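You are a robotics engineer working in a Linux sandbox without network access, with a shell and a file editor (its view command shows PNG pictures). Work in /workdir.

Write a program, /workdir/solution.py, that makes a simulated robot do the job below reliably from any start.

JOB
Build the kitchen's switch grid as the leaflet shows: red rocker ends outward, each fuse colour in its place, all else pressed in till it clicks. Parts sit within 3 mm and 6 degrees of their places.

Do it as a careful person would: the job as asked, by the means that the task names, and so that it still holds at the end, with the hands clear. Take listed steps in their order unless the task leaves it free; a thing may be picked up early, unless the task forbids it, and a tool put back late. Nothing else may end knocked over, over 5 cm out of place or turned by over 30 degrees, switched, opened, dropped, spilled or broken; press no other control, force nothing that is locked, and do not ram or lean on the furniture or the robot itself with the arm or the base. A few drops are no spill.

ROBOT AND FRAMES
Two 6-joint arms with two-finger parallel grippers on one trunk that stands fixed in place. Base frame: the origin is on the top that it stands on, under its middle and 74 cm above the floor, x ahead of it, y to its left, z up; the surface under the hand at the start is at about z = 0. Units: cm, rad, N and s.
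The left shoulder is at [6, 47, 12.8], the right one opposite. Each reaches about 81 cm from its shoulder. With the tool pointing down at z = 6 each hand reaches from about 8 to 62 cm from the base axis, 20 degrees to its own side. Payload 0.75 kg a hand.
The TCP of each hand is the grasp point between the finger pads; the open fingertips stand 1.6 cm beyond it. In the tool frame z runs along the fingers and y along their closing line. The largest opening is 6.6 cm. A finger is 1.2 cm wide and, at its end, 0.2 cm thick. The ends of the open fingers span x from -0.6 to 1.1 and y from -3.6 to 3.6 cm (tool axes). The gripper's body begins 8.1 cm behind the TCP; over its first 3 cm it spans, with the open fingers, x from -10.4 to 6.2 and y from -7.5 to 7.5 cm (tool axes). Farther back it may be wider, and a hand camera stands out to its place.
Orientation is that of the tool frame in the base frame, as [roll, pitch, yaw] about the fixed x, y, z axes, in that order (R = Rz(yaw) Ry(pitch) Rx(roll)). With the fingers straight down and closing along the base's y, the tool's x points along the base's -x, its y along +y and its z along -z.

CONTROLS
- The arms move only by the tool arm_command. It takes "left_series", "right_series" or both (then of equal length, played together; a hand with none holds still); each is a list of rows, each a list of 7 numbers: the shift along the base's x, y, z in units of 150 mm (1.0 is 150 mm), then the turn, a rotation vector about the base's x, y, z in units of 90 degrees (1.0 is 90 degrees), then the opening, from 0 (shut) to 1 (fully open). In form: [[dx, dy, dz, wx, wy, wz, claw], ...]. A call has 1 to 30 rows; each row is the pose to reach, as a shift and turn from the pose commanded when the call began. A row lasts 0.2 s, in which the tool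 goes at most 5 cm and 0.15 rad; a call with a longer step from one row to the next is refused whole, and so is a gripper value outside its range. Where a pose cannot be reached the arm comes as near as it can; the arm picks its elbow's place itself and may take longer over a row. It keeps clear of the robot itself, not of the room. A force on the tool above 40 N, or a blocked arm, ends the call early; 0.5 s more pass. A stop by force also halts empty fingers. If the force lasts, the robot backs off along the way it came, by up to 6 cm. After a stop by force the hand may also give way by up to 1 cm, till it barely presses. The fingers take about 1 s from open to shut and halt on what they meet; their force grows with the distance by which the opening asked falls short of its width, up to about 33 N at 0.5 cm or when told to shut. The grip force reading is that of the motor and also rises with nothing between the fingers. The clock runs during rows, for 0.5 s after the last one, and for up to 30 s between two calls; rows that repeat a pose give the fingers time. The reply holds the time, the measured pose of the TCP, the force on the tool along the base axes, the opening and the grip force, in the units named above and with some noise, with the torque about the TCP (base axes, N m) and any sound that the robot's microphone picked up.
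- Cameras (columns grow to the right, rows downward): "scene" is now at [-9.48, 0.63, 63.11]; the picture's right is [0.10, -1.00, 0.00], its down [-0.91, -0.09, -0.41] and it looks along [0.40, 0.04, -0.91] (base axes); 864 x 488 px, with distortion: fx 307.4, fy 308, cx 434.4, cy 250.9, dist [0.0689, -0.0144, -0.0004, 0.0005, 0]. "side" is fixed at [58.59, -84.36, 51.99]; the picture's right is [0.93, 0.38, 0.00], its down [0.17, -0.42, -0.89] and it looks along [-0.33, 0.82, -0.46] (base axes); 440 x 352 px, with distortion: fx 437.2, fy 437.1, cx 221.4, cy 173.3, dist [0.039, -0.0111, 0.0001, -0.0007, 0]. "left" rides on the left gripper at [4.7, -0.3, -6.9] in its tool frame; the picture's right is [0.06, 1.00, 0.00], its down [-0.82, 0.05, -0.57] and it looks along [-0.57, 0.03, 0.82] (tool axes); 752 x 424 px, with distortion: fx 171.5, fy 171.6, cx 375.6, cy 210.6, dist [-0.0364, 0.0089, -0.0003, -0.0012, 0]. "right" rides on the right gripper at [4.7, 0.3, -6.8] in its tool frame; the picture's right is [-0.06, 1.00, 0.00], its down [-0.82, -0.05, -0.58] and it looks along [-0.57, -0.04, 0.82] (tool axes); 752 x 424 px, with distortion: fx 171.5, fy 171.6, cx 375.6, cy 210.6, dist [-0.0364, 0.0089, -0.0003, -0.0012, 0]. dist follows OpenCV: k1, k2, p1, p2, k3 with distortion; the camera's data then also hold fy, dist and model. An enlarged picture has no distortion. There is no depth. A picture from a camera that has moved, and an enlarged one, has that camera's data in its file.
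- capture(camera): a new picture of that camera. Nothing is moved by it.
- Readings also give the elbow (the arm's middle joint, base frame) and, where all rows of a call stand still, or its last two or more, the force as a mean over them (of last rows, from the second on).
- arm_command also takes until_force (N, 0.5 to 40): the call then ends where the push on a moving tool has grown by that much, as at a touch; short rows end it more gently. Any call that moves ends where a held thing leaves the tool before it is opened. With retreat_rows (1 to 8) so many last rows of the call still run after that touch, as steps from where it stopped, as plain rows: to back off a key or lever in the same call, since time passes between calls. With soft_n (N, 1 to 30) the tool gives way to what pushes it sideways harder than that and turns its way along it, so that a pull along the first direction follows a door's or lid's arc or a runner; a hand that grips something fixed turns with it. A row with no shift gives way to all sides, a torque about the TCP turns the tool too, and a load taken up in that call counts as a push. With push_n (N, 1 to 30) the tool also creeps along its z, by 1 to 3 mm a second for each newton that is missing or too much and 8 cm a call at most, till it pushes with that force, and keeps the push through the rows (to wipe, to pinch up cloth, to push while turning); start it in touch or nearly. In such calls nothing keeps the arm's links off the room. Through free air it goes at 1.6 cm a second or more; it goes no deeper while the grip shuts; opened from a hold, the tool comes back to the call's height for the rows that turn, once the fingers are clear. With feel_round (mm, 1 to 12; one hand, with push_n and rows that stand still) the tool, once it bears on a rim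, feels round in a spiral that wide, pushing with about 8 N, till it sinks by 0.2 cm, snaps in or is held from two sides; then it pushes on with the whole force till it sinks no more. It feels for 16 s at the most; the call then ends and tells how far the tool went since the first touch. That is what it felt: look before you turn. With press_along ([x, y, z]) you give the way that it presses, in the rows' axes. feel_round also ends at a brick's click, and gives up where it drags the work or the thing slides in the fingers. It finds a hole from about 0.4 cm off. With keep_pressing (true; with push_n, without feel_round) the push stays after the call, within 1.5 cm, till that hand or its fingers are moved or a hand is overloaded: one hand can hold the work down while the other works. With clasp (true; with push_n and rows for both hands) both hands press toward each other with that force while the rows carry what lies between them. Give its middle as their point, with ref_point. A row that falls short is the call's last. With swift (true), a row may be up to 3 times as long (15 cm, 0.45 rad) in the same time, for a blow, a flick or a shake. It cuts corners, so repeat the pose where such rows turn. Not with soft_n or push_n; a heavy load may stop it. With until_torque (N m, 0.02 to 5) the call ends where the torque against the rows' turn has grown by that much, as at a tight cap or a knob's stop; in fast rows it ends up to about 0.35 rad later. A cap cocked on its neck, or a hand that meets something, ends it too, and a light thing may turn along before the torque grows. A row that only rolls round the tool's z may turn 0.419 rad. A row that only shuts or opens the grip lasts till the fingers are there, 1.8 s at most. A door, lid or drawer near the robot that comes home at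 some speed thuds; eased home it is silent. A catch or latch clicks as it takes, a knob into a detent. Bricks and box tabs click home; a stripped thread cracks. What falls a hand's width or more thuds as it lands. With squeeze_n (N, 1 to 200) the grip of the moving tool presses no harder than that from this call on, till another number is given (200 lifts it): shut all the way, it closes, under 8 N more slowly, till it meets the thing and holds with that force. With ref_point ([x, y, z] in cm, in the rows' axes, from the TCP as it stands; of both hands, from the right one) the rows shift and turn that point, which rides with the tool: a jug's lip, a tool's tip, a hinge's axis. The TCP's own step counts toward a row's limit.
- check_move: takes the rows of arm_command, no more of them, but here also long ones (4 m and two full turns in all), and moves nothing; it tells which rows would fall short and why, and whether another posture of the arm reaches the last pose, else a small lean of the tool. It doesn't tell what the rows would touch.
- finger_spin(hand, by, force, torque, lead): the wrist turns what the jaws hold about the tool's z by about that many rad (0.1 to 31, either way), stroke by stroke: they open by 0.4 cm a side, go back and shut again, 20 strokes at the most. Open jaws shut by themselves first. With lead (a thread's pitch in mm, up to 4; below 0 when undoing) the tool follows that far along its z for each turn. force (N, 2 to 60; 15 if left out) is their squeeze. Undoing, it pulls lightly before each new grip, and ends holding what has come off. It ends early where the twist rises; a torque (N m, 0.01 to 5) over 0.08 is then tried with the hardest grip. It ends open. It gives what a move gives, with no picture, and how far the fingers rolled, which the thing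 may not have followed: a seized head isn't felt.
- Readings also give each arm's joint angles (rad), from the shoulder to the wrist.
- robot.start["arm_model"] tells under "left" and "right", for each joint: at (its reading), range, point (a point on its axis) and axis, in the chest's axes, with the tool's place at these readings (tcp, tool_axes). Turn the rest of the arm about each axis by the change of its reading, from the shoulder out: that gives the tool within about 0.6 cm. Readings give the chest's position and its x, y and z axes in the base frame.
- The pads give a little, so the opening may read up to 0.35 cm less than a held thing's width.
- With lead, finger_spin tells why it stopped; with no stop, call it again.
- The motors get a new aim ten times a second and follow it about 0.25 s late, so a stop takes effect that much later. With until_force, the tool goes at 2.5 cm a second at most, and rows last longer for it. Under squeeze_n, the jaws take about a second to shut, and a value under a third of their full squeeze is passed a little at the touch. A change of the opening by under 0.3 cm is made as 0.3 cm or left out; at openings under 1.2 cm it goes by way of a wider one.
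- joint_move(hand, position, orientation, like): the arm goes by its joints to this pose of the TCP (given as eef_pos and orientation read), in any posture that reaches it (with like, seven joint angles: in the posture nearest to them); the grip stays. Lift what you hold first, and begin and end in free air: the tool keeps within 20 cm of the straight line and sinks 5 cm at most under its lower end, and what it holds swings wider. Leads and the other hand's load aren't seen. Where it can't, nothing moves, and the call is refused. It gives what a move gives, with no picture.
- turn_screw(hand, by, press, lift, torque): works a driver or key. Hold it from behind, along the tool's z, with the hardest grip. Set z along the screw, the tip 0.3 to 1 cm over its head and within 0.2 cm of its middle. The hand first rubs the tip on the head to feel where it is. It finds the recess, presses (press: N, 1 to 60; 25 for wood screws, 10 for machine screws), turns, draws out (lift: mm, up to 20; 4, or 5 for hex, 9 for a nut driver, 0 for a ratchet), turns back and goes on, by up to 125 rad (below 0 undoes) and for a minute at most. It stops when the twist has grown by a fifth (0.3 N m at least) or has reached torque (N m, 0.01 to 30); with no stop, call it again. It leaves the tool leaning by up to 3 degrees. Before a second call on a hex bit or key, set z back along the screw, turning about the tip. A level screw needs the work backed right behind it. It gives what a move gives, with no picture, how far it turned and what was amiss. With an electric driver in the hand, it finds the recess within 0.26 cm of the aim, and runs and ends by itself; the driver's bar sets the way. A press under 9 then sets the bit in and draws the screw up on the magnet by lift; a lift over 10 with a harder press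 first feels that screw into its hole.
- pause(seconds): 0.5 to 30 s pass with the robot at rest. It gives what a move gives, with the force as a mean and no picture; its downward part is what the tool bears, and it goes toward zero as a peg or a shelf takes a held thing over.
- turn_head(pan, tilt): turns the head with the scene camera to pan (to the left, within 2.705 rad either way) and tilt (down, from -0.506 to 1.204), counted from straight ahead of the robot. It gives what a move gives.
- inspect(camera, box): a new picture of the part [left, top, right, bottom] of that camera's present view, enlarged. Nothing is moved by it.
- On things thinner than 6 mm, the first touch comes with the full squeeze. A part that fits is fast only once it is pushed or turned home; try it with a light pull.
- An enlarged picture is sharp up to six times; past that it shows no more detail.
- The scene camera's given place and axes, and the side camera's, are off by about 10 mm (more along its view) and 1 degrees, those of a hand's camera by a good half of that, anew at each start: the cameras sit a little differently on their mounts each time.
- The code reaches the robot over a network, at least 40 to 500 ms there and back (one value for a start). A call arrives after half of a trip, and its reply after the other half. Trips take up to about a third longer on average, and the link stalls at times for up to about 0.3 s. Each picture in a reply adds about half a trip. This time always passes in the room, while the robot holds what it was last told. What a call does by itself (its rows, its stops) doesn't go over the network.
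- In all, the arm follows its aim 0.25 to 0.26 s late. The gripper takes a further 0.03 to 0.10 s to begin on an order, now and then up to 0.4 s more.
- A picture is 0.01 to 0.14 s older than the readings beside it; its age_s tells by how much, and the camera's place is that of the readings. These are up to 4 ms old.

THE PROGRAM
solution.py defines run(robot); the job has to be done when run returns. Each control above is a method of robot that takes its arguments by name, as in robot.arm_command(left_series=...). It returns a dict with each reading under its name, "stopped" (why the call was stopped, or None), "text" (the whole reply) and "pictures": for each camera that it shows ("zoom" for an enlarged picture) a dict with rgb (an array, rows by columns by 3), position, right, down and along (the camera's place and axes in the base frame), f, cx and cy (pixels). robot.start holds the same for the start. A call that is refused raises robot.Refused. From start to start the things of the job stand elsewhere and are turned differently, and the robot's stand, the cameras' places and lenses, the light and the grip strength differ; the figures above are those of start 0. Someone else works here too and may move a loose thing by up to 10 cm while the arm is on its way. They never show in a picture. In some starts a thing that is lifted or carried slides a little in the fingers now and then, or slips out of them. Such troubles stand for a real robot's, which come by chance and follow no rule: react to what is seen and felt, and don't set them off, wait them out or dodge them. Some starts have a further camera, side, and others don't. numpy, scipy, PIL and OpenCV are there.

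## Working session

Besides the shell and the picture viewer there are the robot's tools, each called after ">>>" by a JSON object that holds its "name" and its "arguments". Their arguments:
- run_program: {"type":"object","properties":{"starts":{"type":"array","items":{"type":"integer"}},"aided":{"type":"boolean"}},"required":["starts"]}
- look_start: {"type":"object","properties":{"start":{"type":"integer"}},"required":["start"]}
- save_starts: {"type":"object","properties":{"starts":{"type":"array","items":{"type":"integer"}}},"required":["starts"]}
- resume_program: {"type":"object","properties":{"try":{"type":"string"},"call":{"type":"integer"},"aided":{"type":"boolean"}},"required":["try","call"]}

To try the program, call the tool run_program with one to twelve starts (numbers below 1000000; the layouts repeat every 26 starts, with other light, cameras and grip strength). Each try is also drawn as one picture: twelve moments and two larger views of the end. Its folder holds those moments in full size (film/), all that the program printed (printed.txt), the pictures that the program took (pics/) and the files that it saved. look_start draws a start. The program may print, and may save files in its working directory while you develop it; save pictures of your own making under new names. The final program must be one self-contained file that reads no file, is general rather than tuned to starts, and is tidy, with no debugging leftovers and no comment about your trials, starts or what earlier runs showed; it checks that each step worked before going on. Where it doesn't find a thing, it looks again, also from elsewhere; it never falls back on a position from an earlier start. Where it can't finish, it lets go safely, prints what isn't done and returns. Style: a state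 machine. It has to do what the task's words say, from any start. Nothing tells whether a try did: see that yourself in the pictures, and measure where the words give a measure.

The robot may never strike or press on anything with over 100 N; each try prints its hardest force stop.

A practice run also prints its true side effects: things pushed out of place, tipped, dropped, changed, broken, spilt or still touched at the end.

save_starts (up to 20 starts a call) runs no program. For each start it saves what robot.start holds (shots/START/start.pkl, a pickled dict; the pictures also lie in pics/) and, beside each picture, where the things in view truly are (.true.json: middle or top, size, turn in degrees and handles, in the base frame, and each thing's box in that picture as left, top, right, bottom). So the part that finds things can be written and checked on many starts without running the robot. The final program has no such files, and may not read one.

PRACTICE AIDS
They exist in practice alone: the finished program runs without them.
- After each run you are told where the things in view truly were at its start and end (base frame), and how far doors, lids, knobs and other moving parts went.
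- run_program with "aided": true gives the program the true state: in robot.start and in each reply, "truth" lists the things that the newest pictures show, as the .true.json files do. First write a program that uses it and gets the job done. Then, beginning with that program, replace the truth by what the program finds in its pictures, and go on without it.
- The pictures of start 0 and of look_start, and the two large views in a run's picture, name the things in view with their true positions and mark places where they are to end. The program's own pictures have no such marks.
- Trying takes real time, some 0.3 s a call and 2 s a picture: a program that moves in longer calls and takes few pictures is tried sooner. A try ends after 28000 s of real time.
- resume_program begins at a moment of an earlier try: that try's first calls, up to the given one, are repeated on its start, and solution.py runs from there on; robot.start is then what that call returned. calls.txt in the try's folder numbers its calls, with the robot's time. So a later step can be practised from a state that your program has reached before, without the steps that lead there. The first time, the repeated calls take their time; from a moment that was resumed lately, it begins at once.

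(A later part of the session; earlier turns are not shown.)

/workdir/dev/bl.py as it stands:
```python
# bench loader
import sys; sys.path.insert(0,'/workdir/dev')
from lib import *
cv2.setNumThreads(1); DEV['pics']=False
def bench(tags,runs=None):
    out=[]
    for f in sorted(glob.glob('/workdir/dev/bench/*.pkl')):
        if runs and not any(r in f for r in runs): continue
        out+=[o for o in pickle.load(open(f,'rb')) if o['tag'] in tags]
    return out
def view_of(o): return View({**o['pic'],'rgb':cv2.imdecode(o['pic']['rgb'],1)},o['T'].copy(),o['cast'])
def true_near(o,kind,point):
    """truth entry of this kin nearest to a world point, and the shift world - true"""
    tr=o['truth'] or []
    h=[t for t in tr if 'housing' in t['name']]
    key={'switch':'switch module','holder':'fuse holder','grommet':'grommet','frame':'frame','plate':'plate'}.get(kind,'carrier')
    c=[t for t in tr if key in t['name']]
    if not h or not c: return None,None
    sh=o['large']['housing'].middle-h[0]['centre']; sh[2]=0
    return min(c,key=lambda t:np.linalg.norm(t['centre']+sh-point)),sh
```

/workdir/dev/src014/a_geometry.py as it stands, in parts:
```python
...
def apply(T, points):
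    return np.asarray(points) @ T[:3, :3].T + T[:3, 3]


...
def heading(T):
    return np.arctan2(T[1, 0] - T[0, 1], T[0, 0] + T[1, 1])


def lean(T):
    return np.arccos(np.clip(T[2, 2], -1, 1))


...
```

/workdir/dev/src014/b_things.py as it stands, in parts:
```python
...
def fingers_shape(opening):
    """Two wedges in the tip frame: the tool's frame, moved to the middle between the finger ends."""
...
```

```bash
cd /workdir; cat > dev/h1.py <<'E'
from bl import *
B=[o for o in bench(['hold'],sys.argv[1:]) if o['seat'] is not None and o['truth']]
res=[]
seenpick=collections.Counter()
for o in B:
    key=(o['run'],o['pick'])
    seenpick[key]+=1
    if seenpick[key]>3: continue
    v=view_of(o); kind=o['held'].kind; tip=o['tip']; H=o['large']['housing']
    hand=[(fingers_shape(round(o['width'],2)),tip),(o['held'].shape,tip@o['held0'])]
    hf=Fit(v,[H,*o['seated']],H.T,[*hand,*o['loose']],(8,5,3,2),(0.3,0.3,0.05,0.004,0.004,0.02))
    T0=tip@o['held0']; sh=SHAPES[kind]
    t,shift=true_near(o,kind,apply(T0,sh.middle))
    if t is None: continue
    h=[x for x in o['truth'] if 'housing' in x['name']][0]
    yaw=np.radians(h['yaw']); yaw+=np.round((heading(hf.T)-yaw)/(np.pi/2))*np.pi/2
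    rel=rot(-EZ*yaw)@(np.array(t['centre'])-(*h['centre'][:2],0))
    Tt=apply(hf.T,rel)
    def err(T): return tip[:3,:3].T@(apply(T,sh.middle)-Tt)*10
    others=[hand[0],*o['large'].values(),*o['seated'],*o['loose']]
    axes=np.kron(np.eye(2),tip[:3,:3]); row=dict(kind=kind,run=o['run'],call=o['call'],pick=o['pick'],n=seenpick[key],hs=hf.support,hn=hf.count,tilt=t['tilt'],slant=np.degrees(np.arccos(-tip[2,2])),z=Tt[2])
    row['kin']=np.r_[err(T0),np.degrees(lean(T0)),0]
    for name,sp,reach in (('a',(0.15,0.05,0.15,0.02,0.03,0.02),(6,4,3,2)),('b',(0.1,0.03,0.1,0.01,0.02,0.01),(4,3,2,2)),('c',(0.2,0.07,0.2,0.02,0.04,0.02),(9,6,3,2))):
        give=axes@np.diag(np.power(sp,-2.0))@axes.T
        f=Fit(v,[(sh,T0)],T0,others,reach,give)
        row[name]=np.r_[err(f.T),np.degrees(lean(f.T)),f.support]
    res.append(row)
    print('%s %4d %-10s s%2d z%.1f hs%.2f n%3d tilt%3d'%(o['run'][-2:],o['call'],kind,row['slant'],Tt[2],hf.support,hf.count,t['tilt']),*['|%5.1f%5.1f%5.1f t%4.1f %.2f'%tuple(row[k]) for k in ('kin','a','b','c')])
pickle.dump(res,open('/tmp/h1_%s.pkl'%sys.argv[1],'wb'))
E
export OMP_NUM_THREADS=1; (cd dev; python h1.py 54 60 > /tmp/a.txt & python h1.py 58 64 > /tmp/b.txt; wait); cat /tmp/a.txt | cut -c1-170 | awk 'NR%1==0' | head -150
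```

```text
54   37 grommet    s 0 z8.4 hs0.65 n237 tilt  0 |  0.3  0.2  0.5 t 0.1 0.00 |  0.3  0.2  0.6 t 0.2 0.64 |  0.3  0.2  0.6 t 0.2 0.66 |  0.3  0.2  0.6 t 0.2 0.65
54   39 grommet    s 0 z2.7 hs0.49 n138 tilt  1 |  0.1  0.3 -0.2 t 0.7 0.00 |  0.3  0.3 -0.2 t 0.7 0.42 |  0.3  0.3 -0.2 t 0.7 0.42 |  0.3  0.3 -0.2 t 0.7 0.43
54   41 grommet    s23 z8.0 hs0.65 n298 tilt 24 | -0.2  0.2  0.4 t23.8 0.00 | -0.0  0.2  0.3 t23.8 0.77 | -0.1  0.2  0.4 t23.8 0.77 | -0.0  0.2  0.3 t23.8 0.77
54   61 grommet    s 0 z7.9 hs0.62 n368 tilt  0 | -0.2 -0.2 -0.1 t 0.3 0.00 |  0.0 -0.2 -0.0 t 0.2 0.62 |  0.0 -0.2 -0.0 t 0.2 0.62 |  0.0 -0.2 -0.0 t 0.2 0.62
54   63 grommet    s 0 z2.8 hs0.31 n350 tilt  0 | -0.3  0.3  1.0 t 0.4 0.00 |  0.1  0.3  0.9 t 0.3 0.57 |  0.0  0.3  1.0 t 0.3 0.57 |  0.2  0.3  0.8 t 0.3 0.57
54   65 grommet    s 0 z3.1 hs0.31 n330 tilt  1 | -0.3  0.2  0.8 t 0.3 0.00 |  0.1  0.1  0.7 t 0.5 0.58 |  0.0  0.2  0.8 t 0.5 0.58 |  0.1  0.1  0.6 t 0.5 0.58
54  108 frame      s 1 z7.7 hs0.11 n 27 tilt  4 |  0.4 -0.6 -2.9 t 1.1 0.00 |  0.1 -0.6 -0.1 t 2.1 0.37 |  0.6 -0.5 -1.8 t 0.9 0.22 |  0.0 -0.5  0.6 t 3.5 0.54
54  110 frame      s 4 z8.5 hs0.18 n 33 tilt  1 | -0.4 -0.3 -3.3 t 4.8 0.00 | -0.7 -0.2 -0.1 t 1.0 0.61 | -0.0 -0.1 -2.3 t 4.8 0.24 | -0.8 -0.2  0.1 t 0.7 0.63
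54  112 frame      s 4 z7.3 hs0.06 n 24 tilt  1 |  0.5 -1.0 -3.2 t 4.8 0.00 |  0.2 -0.9 -0.4 t 2.2 0.34 |  0.9 -0.9 -2.3 t 4.8 0.19 |  0.1 -0.9  0.3 t 0.6 0.51
54  136 switch     s 0 z9.5 hs0.50 n424 tilt  0 |  0.7 -0.7  0.6 t 0.8 0.00 |  0.5 -0.6  1.3 t 0.7 0.44 |  0.6 -0.6  1.2 t 0.6 0.43 |  0.5 -0.6  1.4 t 0.7 0.44
54  138 switch     s15 z8.9 hs0.47 n423 tilt 16 |  0.7 -0.6  0.7 t15.8 0.00 |  0.6 -0.5  1.2 t16.9 0.38 |  0.7 -0.5  1.1 t16.8 0.37 |  0.6 -0.5  1.3 t16.9 0.39
54  140 switch     s24 z8.5 hs0.43 n412 tilt 25 |  1.2 -1.3  0.4 t24.5 0.00 |  0.8 -1.2  0.5 t23.8 0.38 |  0.9 -1.2  0.2 t23.9 0.37 |  0.5 -1.2  1.2 t23.5 0.39
54  156 switch     s 0 z9.8 hs0.50 n440 tilt  0 |  0.4  0.0  1.6 t 0.5 0.00 |  0.5  0.1  2.0 t 0.7 0.46 |  0.5  0.1  2.0 t 0.6 0.46 |  0.5  0.1  2.1 t 0.7 0.46
54  158 switch     s 1 z8.5 hs0.45 n375 tilt  1 |  0.4 -0.8  0.7 t 1.3 0.00 |  0.3 -0.7  1.3 t 0.2 0.42 |  0.4 -0.7  1.2 t 0.3 0.41 |  0.3 -0.7  1.3 t 0.2 0.42
54  160 switch     s 3 z8.3 hs0.45 n377 tilt  4 |  0.8 -0.5  0.6 t 3.8 0.00 |  0.8 -0.5  1.0 t 4.9 0.41 |  0.9 -0.5  1.0 t 4.7 0.41 |  0.8 -0.5  1.0 t 4.9 0.42
54  197 switch     s 0 z9.7 hs0.50 n305 tilt  0 |  3.0  0.3  0.9 t 0.6 0.00 |  0.7  0.4  1.2 t 0.9 0.38 |  3.5  0.3  1.1 t 0.7 0.15 |  0.5  0.5  1.5 t 0.8 0.39
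54  199 switch     s24 z10.0 hs0.48 n441 tilt 24 |  3.7 -1.3  0.2 t24.3 0.00 |  4.2 -1.3 -0.2 t20.9 0.28 |  4.7 -1.2  0.5 t23.9 0.26 |  3.3 -1.2 -1.0 t22.6 0.27
54  201 switch     s10 z9.4 hs0.48 n427 tilt 10 |  2.8 -0.6  0.5 t10.4 0.00 |  0.6 -0.5  0.7 t11.5 0.41 |  2.6 -0.5  0.5 t10.4 0.14 |  0.4 -0.5  0.9 t11.6 0.41
54  228 switch     s35 z9.5 hs0.56 n356 tilt  3 |  1.1  0.2 -0.4 t 0.2 0.00 |  0.6  0.2 -0.5 t 0.9 0.42 |  0.8  0.3 -0.6 t 0.4 0.38 |  0.5  0.2 -0.4 t 1.3 0.43
54  230 switch     s27 z10.2 hs0.54 n382 tilt  8 |  1.4 -0.2 -0.2 t 7.7 0.00 |  0.8 -0.2 -0.3 t 8.9 0.57 |  1.0 -0.1 -0.3 t 8.2 0.54 |  0.8 -0.2 -0.3 t 9.3 0.59
54  232 switch     s27 z8.9 hs0.51 n366 tilt  8 |  0.8 -0.3 -0.3 t 7.5 0.00 |  0.2 -0.3 -0.4 t 8.7 0.58 |  0.4 -0.2 -0.4 t 8.0 0.54 |  0.1 -0.3 -0.4 t 9.1 0.60
54  274 switch     s36 z10.8 hs0.51 n370 tilt  4 | -1.5 -0.4 -1.1 t 1.2 0.00 | -1.2 -0.3  0.3 t 1.7 0.41 | -1.7 -0.4 -0.9 t 1.6 0.38 | -1.1 -0.3  0.6 t 2.7 0.47
54  276 switch     s33 z10.9 hs0.53 n381 tilt  2 | -0.4 -0.5 -0.8 t 3.4 0.00 | -0.8 -0.6 -0.5 t 2.8 0.37 | -0.7 -0.6 -0.7 t 3.1 0.34 | -0.4 -0.5  0.9 t 2.8 0.38
54  278 switch     s33 z10.9 hs0.52 n381 tilt  3 | -0.6 -1.0 -1.2 t 4.4 0.00 | -0.9 -1.1 -0.8 t 3.8 0.34 | -0.8 -1.1 -1.1 t 4.1 0.32 | -0.6 -1.1  0.2 t 3.9 0.33
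54  333 switch     s 0 z10.8 hs0.50 n300 tilt  2 | -0.7  0.1  1.2 t 0.8 0.00 | -0.3  0.3  1.8 t 1.4 0.44 | -0.3  0.2  1.7 t 1.3 0.43 | -0.4  0.2  1.9 t 1.4 0.43
54  335 switch     s 1 z9.8 hs0.47 n301 tilt  5 |  0.7  0.1  0.6 t 1.9 0.00 | -0.2  0.2  1.0 t 2.5 0.34 | -0.1  0.2  0.8 t 2.2 0.32 | -0.4  0.3  1.6 t 3.5 0.32
54  337 switch     s 5 z9.9 hs0.46 n313 tilt  4 |  0.8  0.1  0.6 t 5.5 0.00 | -0.0  0.2  1.6 t 5.2 0.33 |  0.2  0.2  1.0 t 5.4 0.30 | -0.3  0.3  2.1 t 5.3 0.35
54  357 switch     s 0 z9.6 hs0.46 n273 tilt  0 |  1.4  0.9  0.6 t 0.6 0.00 |  0.6  1.0  1.4 t 0.6 0.35 |  0.8  1.0  1.1 t 0.5 0.34 |  0.4  1.0  1.6 t 0.6 0.36
54  359 switch     s 0 z8.3 hs0.43 n299 tilt  1 |  1.0  0.7  1.0 t 0.3 0.00 |  0.5  0.8  1.4 t 1.0 0.27 |  0.8  0.8  1.1 t 0.6 0.26 |  0.4  0.8  1.5 t 1.3 0.28
54  361 switch     s 7 z8.4 hs0.43 n272 tilt  8 |  1.6  1.2  0.3 t 7.3 0.00 |  1.1  1.4  0.8 t 7.9 0.29 |  1.3  1.3  0.6 t 7.6 0.28 |  0.9  1.3  0.9 t 8.1 0.30
54  381 switch     s 0 z9.4 hs0.47 n305 tilt  2 |  1.4  0.8 -1.9 t 0.8 0.00 |  1.1  0.8 -0.1 t 0.6 0.32 |  1.0  0.9 -1.5 t 0.6 0.28 |  0.9  0.8  0.7 t 1.0 0.35
54  383 switch     s 2 z8.4 hs0.44 n293 tilt  1 |  1.0  0.9 -1.9 t 2.4 0.00 |  1.1  1.1 -0.5 t 2.3 0.31 |  0.7  1.0 -1.8 t 2.3 0.27 |  0.7  1.1  0.4 t 1.9 0.33
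54  385 switch     s 3 z8.4 hs0.42 n306 tilt  2 |  0.8  0.4 -1.6 t 3.7 0.00 |  0.5  0.5 -0.2 t 4.3 0.25 |  0.4  0.5 -1.4 t 3.8 0.24 |  0.1  0.5  0.5 t 4.4 0.27
54  405 switch     s 0 z9.6 hs0.47 n305 tilt  1 |  0.9  0.4 -1.9 t 0.3 0.00 |  0.6  0.5  0.3 t 0.4 0.34 |  0.7  0.5 -1.3 t 0.2 0.29 |  0.6  0.5  0.8 t 0.3 0.36
54  407 switch     s 1 z8.4 hs0.43 n294 tilt  1 |  0.3  0.3 -2.0 t 1.9 0.00 | -0.2  0.5 -0.5 t 1.5 0.32 |  0.2  0.5 -1.6 t 1.9 0.27 |  0.0  0.4  0.6 t 2.3 0.34
54  409 switch     s 3 z8.4 hs0.41 n299 tilt  2 |  0.4  1.2 -2.1 t 3.2 0.00 | -0.0  1.4 -1.0 t 2.9 0.30 |  0.2  1.3 -1.7 t 3.2 0.28 | -0.3  1.2 -0.0 t 4.6 0.29
54  429 switch     s 0 z9.7 hs0.48 n298 tilt  0 |  0.9  0.2  0.4 t 0.5 0.00 |  0.4  0.3  1.2 t 0.8 0.38 |  0.5  0.2  1.0 t 0.7 0.36 |  0.3  0.3  1.4 t 0.8 0.38
54  431 switch     s 1 z8.6 hs0.45 n300 tilt  1 |  0.9  0.9  0.6 t 1.4 0.00 |  0.4  1.0  1.4 t 0.3 0.30 |  0.9  1.0  1.1 t 0.9 0.27 | -0.1  1.0  1.1 t 1.3 0.31
54  433 switch     s23 z10.2 hs0.37 n268 tilt 24 |  1.0  0.7  0.5 t23.9 0.00 |  0.9  0.9  1.1 t24.3 0.41 |  1.0  0.8  1.0 t24.3 0.42 |  0.4  0.8  1.8 t23.4 0.40
54  451 switch     s 0 z9.8 hs0.48 n298 tilt  0 |  0.1  0.9  0.7 t 0.7 0.00 |  0.1  1.0  1.4 t 0.5 0.38 |  0.1  1.0  1.3 t 0.4 0.38 |  0.1  1.0  1.4 t 0.5 0.39
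54  453 switch     s 1 z8.4 hs0.42 n300 tilt  1 |  0.4  0.4  0.9 t 1.1 0.00 |  0.4  0.5  1.4 t 2.2 0.34 |  0.6  0.5  1.3 t 1.8 0.33 |  0.3  0.5  1.5 t 2.3 0.34
54  455 switch     s 3 z8.4 hs0.40 n295 tilt  4 |  0.3  0.8  1.2 t 3.5 0.00 | -0.1  0.9  1.7 t 4.6 0.30 | -0.1  0.9  1.1 t 3.6 0.33 | -0.2  0.8  1.9 t 5.6 0.33
54  475 switch     s 0 z9.3 hs0.46 n304 tilt  1 | -0.0  0.7 -3.3 t 0.4 0.00 |  0.1  0.9 -1.3 t 0.5 0.35 |  0.5  0.8 -2.5 t 0.1 0.29 | -0.2  0.8 -0.2 t 1.4 0.39
54  477 switch     s 1 z8.4 hs0.43 n295 tilt  1 | -0.0  0.6 -2.7 t 1.0 0.00 |  0.1  0.9 -0.8 t 0.7 0.33 |  0.5  0.8 -2.0 t 1.1 0.27 | -0.1  0.8 -0.0 t 0.3 0.35
54  479 switch     s 5 z8.3 hs0.41 n292 tilt  5 |  0.6  0.5 -2.7 t 5.3 0.00 |  0.8  0.7 -1.4 t 5.5 0.27 |  1.0  0.6 -2.2 t 5.5 0.23 |  0.1  0.5 -0.1 t 7.5 0.31
54  505 switch     s 0 z9.7 hs0.46 n290 tilt  0 |  1.0  0.2  0.0 t 0.3 0.00 |  0.2  0.2  0.9 t 0.7 0.38 |  0.3  0.2  0.6 t 0.6 0.37 |  0.1  0.2  1.1 t 0.6 0.38
54  507 switch     s 1 z8.4 hs0.44 n304 tilt  1 |  0.5  0.2  0.6 t 1.4 0.00 |  0.1  0.3  1.1 t 1.2 0.30 |  0.2  0.3  0.9 t 1.2 0.29 |  0.0  0.3  1.1 t 1.1 0.30
54  509 switch     s18 z9.7 hs0.38 n258 tilt 19 |  1.3  0.5  0.2 t18.4 0.00 |  0.5  0.6  0.8 t19.5 0.44 |  0.6  0.6  0.6 t19.5 0.43 |  0.4  0.6  0.9 t19.5 0.44
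54  527 switch     s 0 z9.3 hs0.47 n298 tilt  3 |  0.1  0.3 -3.3 t 0.5 0.00 |  0.4  0.4 -2.0 t 0.4 0.29 |  0.6  0.4 -2.6 t 0.4 0.27 |  0.6  0.4 -0.3 t 1.0 0.35
54  529 switch     s 3 z8.4 hs0.42 n295 tilt  1 | -0.2  0.5 -2.7 t 3.4 0.00 |  0.3  0.7 -1.6 t 2.6 0.31 |  0.4  0.6 -2.1 t 3.3 0.27 |  0.1  0.7 -0.9 t 2.0 0.33
54  531 switch     s 6 z8.4 hs0.42 n278 tilt  3 |  0.3  0.5 -2.4 t 6.1 0.00 |  0.6  0.6 -1.6 t 6.7 0.28 |  0.8  0.6 -1.9 t 6.4 0.25 |  0.0  0.6 -0.4 t 7.9 0.32
54  555 switch     s 0 z10.1 hs0.51 n300 tilt  0 |  0.2  1.0  1.1 t 0.2 0.00 |  0.2  1.1  2.0 t 0.8 0.41 |  0.3  1.1  1.8 t 0.7 0.40 |  0.2  1.1  2.1 t 0.8 0.41
54  557 switch     s 1 z8.5 hs0.41 n302 tilt  1 | -0.4  0.6  1.1 t 1.1 0.00 | -0.4  0.7  2.0 t 1.9 0.34 | -0.5  0.7  1.7 t 1.3 0.31 | -0.6  0.7  2.2 t 1.9 0.34
54  559 switch     s28 z10.4 hs0.38 n304 tilt 28 |  0.8  0.2  0.1 t28.0 0.00 |  0.6  0.3  0.3 t27.2 0.39 |  0.7  0.3  0.2 t27.3 0.39 |  0.5  0.3  0.6 t27.0 0.40
54  579 switch     s 0 z9.9 hs0.47 n306 tilt  0 |  1.2  1.0  1.0 t 0.5 0.00 |  0.0  1.1  1.8 t 0.5 0.41 |  0.2  1.0  1.4 t 0.4 0.40 | -0.1  1.1  1.9 t 0.4 0.42
54  581 switch     s 1 z8.6 hs0.43 n307 tilt  1 |  0.8  0.7  1.0 t 1.1 0.00 | -0.2  0.8  1.5 t 0.6 0.33 |  0.1  0.8  1.3 t 0.8 0.31 | -0.3  0.8  1.6 t 0.6 0.33
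54  583 switch     s 3 z8.3 hs0.41 n292 tilt  3 |  1.7  1.0  0.6 t 3.1 0.00 |  0.7  1.1  1.2 t 3.9 0.33 |  1.2  1.0  0.8 t 3.2 0.31 |  0.4  1.0  1.5 t 4.1 0.34
54  657 switch     s 0 z9.6 hs0.52 n407 tilt  0 | -0.8  0.7 -0.1 t 0.3 0.00 | -0.1  0.8  0.5 t 0.5 0.40 | -0.0  0.8  0.3 t 0.3 0.39 | -0.2  0.8  1.1 t 0.2 0.38
54  659 switch     s 1 z8.7 hs0.52 n395 tilt  2 | -0.3  0.1  0.9 t 1.7 0.00 |  0.4  0.2  1.4 t 1.1 0.38 |  0.4  0.1  1.1 t 1.3 0.37 |  0.4  0.2  2.1 t 1.7 0.36
54  676 holder     s 0 z9.5 hs0.47 n293 tilt  1 |  0.3  0.5  0.6 t 0.2 0.00 | -0.3  0.5  1.3 t 0.2 0.53 | -0.3  0.5  1.1 t 0.2 0.53 | -0.3  0.5  1.4 t 0.3 0.53
54  678 holder     s 0 z8.1 hs0.44 n258 tilt  1 |  0.7  0.2  1.1 t 0.1 0.00 |  0.2  0.2  1.8 t 0.3 0.61 |  0.2  0.2  1.5 t 0.2 0.60 |  0.2  0.2  1.9 t 0.4 0.61
54  690 holder     s 0 z9.6 hs0.47 n232 tilt  0 | -0.7  1.0  1.0 t 0.4 0.00 | -0.7  0.9  1.7 t 0.8 0.50 | -0.6  0.9  1.5 t 0.7 0.49 | -0.7  0.9  1.8 t 0.9 0.50
54  692 holder     s 0 z8.5 hs0.45 n218 tilt  1 |  0.0  0.5  0.8 t 0.3 0.00 |  0.0  0.5  1.5 t 0.2 0.48 |  0.1  0.5  1.3 t 0.1 0.48 |  0.0  0.4  1.6 t 0.2 0.48
54  694 holder     s 0 z8.5 hs0.46 n211 tilt  1 | -0.1  0.1  0.7 t 0.4 0.00 | -0.1  0.0  1.3 t 0.1 0.51 | -0.1  0.1  1.2 t 0.2 0.51 | -0.1  0.0  1.4 t 0.1 0.51
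54  715 holder     s 0 z9.9 hs0.56 n190 tilt  0 |  0.9 -0.3  1.1 t 0.1 0.00 |  0.1 -0.1  1.3 t 0.7 0.52 |  0.1 -0.1  1.1 t 0.5 0.51 |  0.1 -0.1  1.3 t 0.7 0.52
54  717 holder     s 0 z8.2 hs0.55 n182 tilt  0 |  0.9  0.5  0.8 t 0.4 0.00 | -0.1  0.5  1.6 t 0.8 0.64 |  0.0  0.5  1.3 t 0.6 0.63 | -0.1  0.5  1.7 t 0.8 0.64
54  743 holder     s 7 z10.2 hs0.54 n374 tilt  1 |  2.4  0.4  0.7 t 0.6 0.00 |  0.2  0.4  1.4 t 0.3 0.56 |  0.7  0.4  0.8 t 1.3 0.42 |  0.1  0.4  1.6 t 0.2 0.57
54  745 holder     s 7 z8.2 hs0.45 n342 tilt  1 |  2.1  0.5  0.7 t 0.4 0.00 | -0.1  0.5  1.6 t 0.4 0.57 |  0.8  0.4  0.5 t 1.3 0.36 | -0.1  0.5  1.7 t 0.4 0.57
54  756 brown fuse s 0 z10.8 hs0.66 n229 tilt  1 |  0.0  0.8 -0.6 t 0.7 0.00 | -0.2  1.0 -0.2 t 0.5 0.15 | -0.1  0.8 -0.5 t 0.6 0.14 | -0.2  1.0  0.4 t 0.4 0.17
54  768 brown fuse s 0 z12.4 hs0.59 n303 tilt 14 | -5.3  0.3  8.2 t 0.6 0.00 | -5.4  0.4  7.8 t 0.7 0.17 | -5.5  0.4  8.0 t 0.7 0.16 | -5.2  0.4  7.2 t 0.8 0.18
54  780 brown fuse s 0 z11.5 hs0.60 n302 tilt  1 | -0.2 -0.1  1.2 t 0.3 0.00 | -0.0 -0.2  1.7 t 1.0 0.34 | -0.0 -0.2  1.5 t 0.8 0.33 | -0.1 -0.2  1.8 t 1.1 0.35
54  782 brown fuse s 1 z9.8 hs0.59 n275 tilt  0 | -0.5  0.5  1.0 t 1.1 0.00 | -0.4  0.4  1.3 t 0.9 0.35 | -0.3  0.5  1.2 t 1.0 0.35 | -0.4  0.4  1.4 t 1.0 0.35
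54  784 brown fuse s 1 z9.7 hs0.59 n276 tilt  1 |  0.4  0.7  1.1 t 1.4 0.00 |  0.6  0.7  1.4 t 1.3 0.32 |  0.6  0.7  1.3 t 1.3 0.33 |  0.5  0.7  1.6 t 1.3 0.32
54  819 brown fuse s 0 z11.1 hs0.59 n205 tilt  1 |  0.9  0.8  0.6 t 0.4 0.00 |  0.5  0.6  0.7 t 0.7 0.32 |  0.6  0.7  0.7 t 0.4 0.30 |  0.4  0.6  1.0 t 0.6 0.32
54  821 brown fuse s 0 z9.3 hs0.56 n183 tilt  1 |  0.8  0.8  0.6 t 0.8 0.00 |  0.6  0.8  0.6 t 0.7 0.28 |  0.6  0.8  0.5 t 0.7 0.27 |  0.5  0.8  0.6 t 0.6 0.28
54  960 red fuse   s 0 z11.1 hs0.59 n236 tilt  1 |  1.4 -0.1  1.0 t 0.4 0.00 | -0.1  0.1  0.8 t 0.6 0.33 | -0.0  0.1  0.8 t 0.9 0.33 | -0.2  0.1  0.9 t 0.5 0.33
54  962 red fuse   s 0 z9.7 hs0.57 n215 tilt  0 |  1.6  0.3  1.2 t 0.3 0.00 |  0.1  0.6  1.3 t 0.5 0.24 |  0.3  0.5  1.1 t 0.5 0.23 | -0.1  0.6  1.6 t 0.4 0.24
54  982 red fuse   s 0 z10.8 hs0.58 n231 tilt  4 | -1.3 -0.3  3.8 t 0.5 0.00 | -1.8 -0.3  4.1 t 2.1 0.32 | -1.1 -0.2  4.2 t 0.3 0.25 | -1.9 -0.4  4.2 t 3.1 0.39
54  984 red fuse   s 4 z9.7 hs0.54 n224 tilt  0 | -1.1  0.3  3.9 t 4.9 0.00 | -0.9  0.4  4.3 t 4.6 0.24 | -0.9  0.4  4.2 t 4.7 0.23 | -0.9  0.4  4.4 t 4.5 0.24
54 1013 red fuse   s 7 z11.3 hs0.59 n234 tilt  3 | -1.1 -0.7  3.8 t 0.2 0.00 | -0.8 -0.8  3.4 t 0.1 0.28 | -0.9 -0.8  3.6 t 0.1 0.28 | -0.7 -0.8  3.3 t 0.1 0.29
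54 1015 red fuse   s10 z9.4 hs0.49 n217 tilt  1 | -1.0 -0.2  4.2 t 3.0 0.00 | -0.7 -0.2  4.0 t 2.9 0.24 | -0.8 -0.2  4.1 t 3.0 0.23 | -0.6 -0.2  3.9 t 2.8 0.24
54 1041 red fuse   s 7 z11.2 hs0.56 n223 tilt  1 | -0.2  0.5  3.8 t 0.5 0.00 | -0.1  0.5  3.1 t 1.0 0.36 | -0.2  0.5  3.2 t 0.8 0.35 | -0.1  0.5  3.1 t 1.1 0.37
54 1043 red fuse   s 8 z9.4 hs0.50 n210 tilt  1 | -0.9  0.5  4.3 t 1.0 0.00 | -1.3  0.5  4.1 t 1.0 0.21 | -1.3  0.5  4.1 t 1.0 0.21 | -1.3  0.5  4.0 t 1.0 0.21
54 1055 red fuse   s 0 z10.1 hs0.57 n220 tilt  0 |  0.6 -0.1 -2.2 t 0.7 0.00 |  0.3 -0.1 -2.1 t 0.5 0.22 |  0.4 -0.1 -2.2 t 0.6 0.21 |  0.3 -0.1 -2.0 t 0.5 0.22
54 1057 red fuse   s 0 z9.4 hs0.57 n204 tilt  0 |  0.6 -0.5 -1.3 t 0.9 0.00 |  0.4 -0.4 -1.3 t 0.8 0.17 |  0.4 -0.4 -1.4 t 0.9 0.17 |  0.3 -0.4 -1.2 t 0.7 0.17
54 1059 red fuse   s 3 z9.7 hs0.57 n213 tilt  3 |  1.0  0.3 -1.6 t 3.0 0.00 |  0.7  0.5 -1.4 t 3.1 0.22 |  0.7  0.4 -1.5 t 3.1 0.22 |  0.7  0.5 -1.3 t 3.1 0.22
54 1082 black fuse s 7 z11.4 hs0.55 n349 tilt  1 |  1.1  0.2  0.6 t 0.6 0.00 | -0.4  0.2  1.4 t 1.6 0.38 | -0.2  0.3  0.9 t 1.8 0.38 | -0.6  0.1  1.9 t 1.4 0.38
54 1084 black fuse s 6 z9.3 hs0.49 n325 tilt  0 |  0.4  0.3  1.0 t 0.4 0.00 | -0.9  0.4  1.6 t 0.7 0.43 | -0.7  0.4  1.2 t 0.5 0.44 | -1.1  0.4  1.9 t 0.7 0.43
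60   37 grommet    s 0 z8.0 hs0.67 n210 tilt  0 | -0.0  0.5  0.3 t 0.4 0.00 |  0.0  0.6  0.1 t 0.4 0.65 |  0.0  0.6  0.1 t 0.4 0.65 |  0.1  0.6  0.0 t 0.4 0.65
60   39 grommet    s 0 z3.1 hs0.49 n117 tilt  1 |  0.4 -0.0  0.9 t 0.1 0.00 |  0.6 -0.0  0.7 t 0.1 0.44 |  0.5 -0.0  0.8 t 0.1 0.44 |  0.6 -0.0  0.6 t 0.1 0.44
60   49 grommet    s 0 z8.1 hs0.66 n347 tilt  0 | -0.1  0.0  1.3 t 0.6 0.00 |  0.1  0.1  1.2 t 0.5 0.61 |  0.1  0.0  1.3 t 0.5 0.61 |  0.1  0.1  1.2 t 0.4 0.61
60   51 grommet    s 0 z2.9 hs0.35 n337 tilt  1 | -0.7  0.5  0.2 t 0.6 0.00 | -0.4  0.5 -0.1 t 0.6 0.52 | -0.5  0.5  0.0 t 0.6 0.51 | -0.3  0.4 -0.2 t 0.6 0.52
60   53 grommet    s 5 z2.9 hs0.33 n320 tilt  5 | -0.7  0.5  0.7 t 5.4 0.00 | -0.4  0.5  0.4 t 5.2 0.53 | -0.5  0.5  0.5 t 5.3 0.52 | -0.3  0.5  0.3 t 5.2 0.53
60   73 frame      s 0 z8.8 hs0.14 n 41 tilt  0 |  0.4  0.1  0.7 t 0.3 0.00 |  0.4  0.1  0.4 t 0.2 0.55 |  0.4  0.1  0.4 t 0.2 0.56 |  0.4  0.1  0.4 t 0.2 0.55
60   75 frame      s 0 z7.5 hs0.02 n 18 tilt  0 |  0.8  0.5  0.2 t 0.5 0.00 |  0.8  0.5 -0.0 t 0.1 0.45 |  0.8  0.5 -0.0 t 0.2 0.45 |  0.8  0.5 -0.0 t 0.1 0.45
60   77 frame      s 0 z7.1 hs0.02 n 16 tilt  0 |  0.1  0.4  0.4 t 0.2 0.00 |  0.2  0.3  0.1 t 0.1 0.42 |  0.2  0.4  0.1 t 0.1 0.42 |  0.2  0.3  0.1 t 0.1 0.42
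60  111 frame      s 0 z8.7 hs0.06 n 27 tilt  0 |-27.5  0.1  0.5 t 0.1 0.00 |-27.7  0.2  0.5 t 0.1 0.49 |-27.7  0.2  0.5 t 0.1 0.49 |-27.7  0.2  0.5 t 0.1 0.49
60  113 frame      s 0 z7.4 hs0.04 n 16 tilt  0 |-27.5  0.4 -0.1 t 0.4 0.00 |-27.6  0.5 -0.0 t 0.2 0.43 |-27.6  0.5 -0.0 t 0.2 0.43 |-27.6  0.5 -0.0 t 0.2 0.43
60  120 frame      s 0 z9.7 hs0.16 n 41 tilt 13 |-27.2  0.2  9.0 t 0.2 0.00 |-27.8  0.1  8.1 t 0.2 0.13 |-27.5  0.1  8.9 t 0.2 0.12 |-28.2  0.1  7.8 t 1.2 0.15
60  150 frame      s 0 z9.1 hs0.10 n 29 tilt  0 |-27.6  0.2  0.7 t 0.2 0.00 |-27.9  0.3 -0.0 t 0.3 0.53 |-27.9  0.3 -0.0 t 0.2 0.53 |-27.9  0.3 -0.0 t 0.3 0.53
60  152 frame      s 0 z7.7 hs0.02 n 17 tilt  0 |-27.0  0.4  0.6 t 0.5 0.00 |-27.4  0.4 -0.1 t 0.1 0.45 |-27.4  0.5 -0.1 t 0.2 0.46 |-27.4  0.4 -0.1 t 0.1 0.45
60  161 frame      s 0 z9.8 hs0.13 n 27 tilt 13 |-26.5  1.9 10.4 t 0.6 0.00 |-27.3  1.7  9.9 t 0.6 0.13 |-27.2  1.9 10.3 t 0.5 0.11 |-28.1  1.6  9.7 t 0.8 0.14
60  204 frame      s 0 z8.7 hs0.56 n169 tilt  0 | -0.3  0.9  1.3 t 0.2 0.00 | -1.1  0.7  0.8 t 0.3 0.50 | -1.0  0.8  0.8 t 0.3 0.49 |  0.4  0.6  0.3 t 0.5 0.42
60  206 frame      s 0 z7.5 hs0.46 n113 tilt  0 | -0.0  0.1  0.4 t 0.5 0.00 | -0.8 -0.1 -0.0 t 0.3 0.42 | -0.8  0.0 -0.0 t 0.3 0.41 |  0.7 -0.1 -0.5 t 0.4 0.38
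60  234 frame      s 0 z8.7 hs0.07 n 29 tilt  2 | -0.3  0.9 -0.0 t 0.1 0.00 | -0.3  0.7  0.5 t 2.2 0.55 | -0.3  0.7  0.4 t 1.8 0.51 | -0.3  0.7  0.5 t 2.3 0.55
60  236 frame      s 2 z8.8 hs0.07 n 31 tilt  0 | -0.0  1.9 -0.3 t 2.2 0.00 |  0.0  1.7  0.3 t 0.1 0.54 |  0.0  1.7  0.2 t 0.5 0.51 |  0.0  1.7  0.3 t 0.0 0.55
60  238 frame      s 2 z7.5 hs0.03 n 21 tilt  0 | -0.1  1.2 -0.9 t 2.4 0.00 | -0.0  1.0 -0.3 t 0.2 0.47 |  0.0  1.0 -0.3 t 0.7 0.43 | -0.0  1.0 -0.3 t 0.1 0.46
60  305 switch     s 1 z10.3 hs0.36 n430 tilt  1 |  2.0  0.9 -0.2 t 1.3 0.00 |  1.0  0.9  0.3 t 1.2 0.33 |  1.1  0.9  0.2 t 1.4 0.32 |  0.9  0.9  0.4 t 1.2 0.33
60  307 switch     s 1 z9.7 hs0.34 n428 tilt  6 |  3.0  0.2  0.6 t 1.7 0.00 |  1.2  0.3  1.6 t 1.8 0.26 |  2.6  0.2  0.7 t 1.8 0.14 |  0.8  0.3  2.0 t 2.2 0.29
60  309 switch     s17 z10.5 hs0.45 n376 tilt 12 |  1.9  0.3  0.9 t17.8 0.00 |  0.9  0.3  1.5 t17.6 0.19 |  1.2  0.3  1.1 t17.7 0.17 |  0.1  0.4  1.5 t17.5 0.25
60  372 switch     s 0 z9.7 hs0.21 n391 tilt  0 |  6.3  0.2  0.4 t 0.1 0.00 |  5.4  0.2  0.9 t 0.3 0.33 |  5.6  0.2  0.7 t 0.6 0.32 |  5.3  0.3  1.0 t 0.1 0.33
60  379 switch     s 0 z9.7 hs0.34 n384 tilt  2 |  0.9  0.2 -1.6 t 1.0 0.00 | -0.1  0.2  0.4 t 1.5 0.34 |  0.3  0.0 -0.9 t 1.3 0.29 | -0.1  0.3  0.7 t 1.3 0.34
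60  381 switch     s 0 z8.5 hs0.29 n368 tilt  1 |  1.3  0.1 -1.5 t 0.7 0.00 |  0.2  0.1 -0.1 t 1.0 0.30 |  0.4  0.0 -0.9 t 0.9 0.27 |  0.1  0.2  0.4 t 0.8 0.31
60  434 switch     s 0 z9.3 hs0.42 n430 tilt  1 |  0.7  0.2  0.4 t 0.8 0.00 |  0.3  0.3  1.1 t 0.8 0.34 |  0.4  0.3  0.9 t 0.8 0.33 | -0.1  0.4  1.6 t 0.8 0.35
60  436 switch     s 2 z8.4 hs0.39 n400 tilt  3 |  0.4 -0.0  0.3 t 2.9 0.00 | -0.2  0.1  1.4 t 3.5 0.35 |  0.1  0.1  0.9 t 3.6 0.32 | -0.5  0.1  1.7 t 2.4 0.35
60  438 switch     s 3 z8.7 hs0.39 n409 tilt  3 |  0.8 -0.3  0.5 t 3.4 0.00 |  0.5 -0.2  1.3 t 4.1 0.32 |  0.6 -0.2  1.0 t 4.1 0.31 |  0.2 -0.2  1.7 t 3.6 0.33
```

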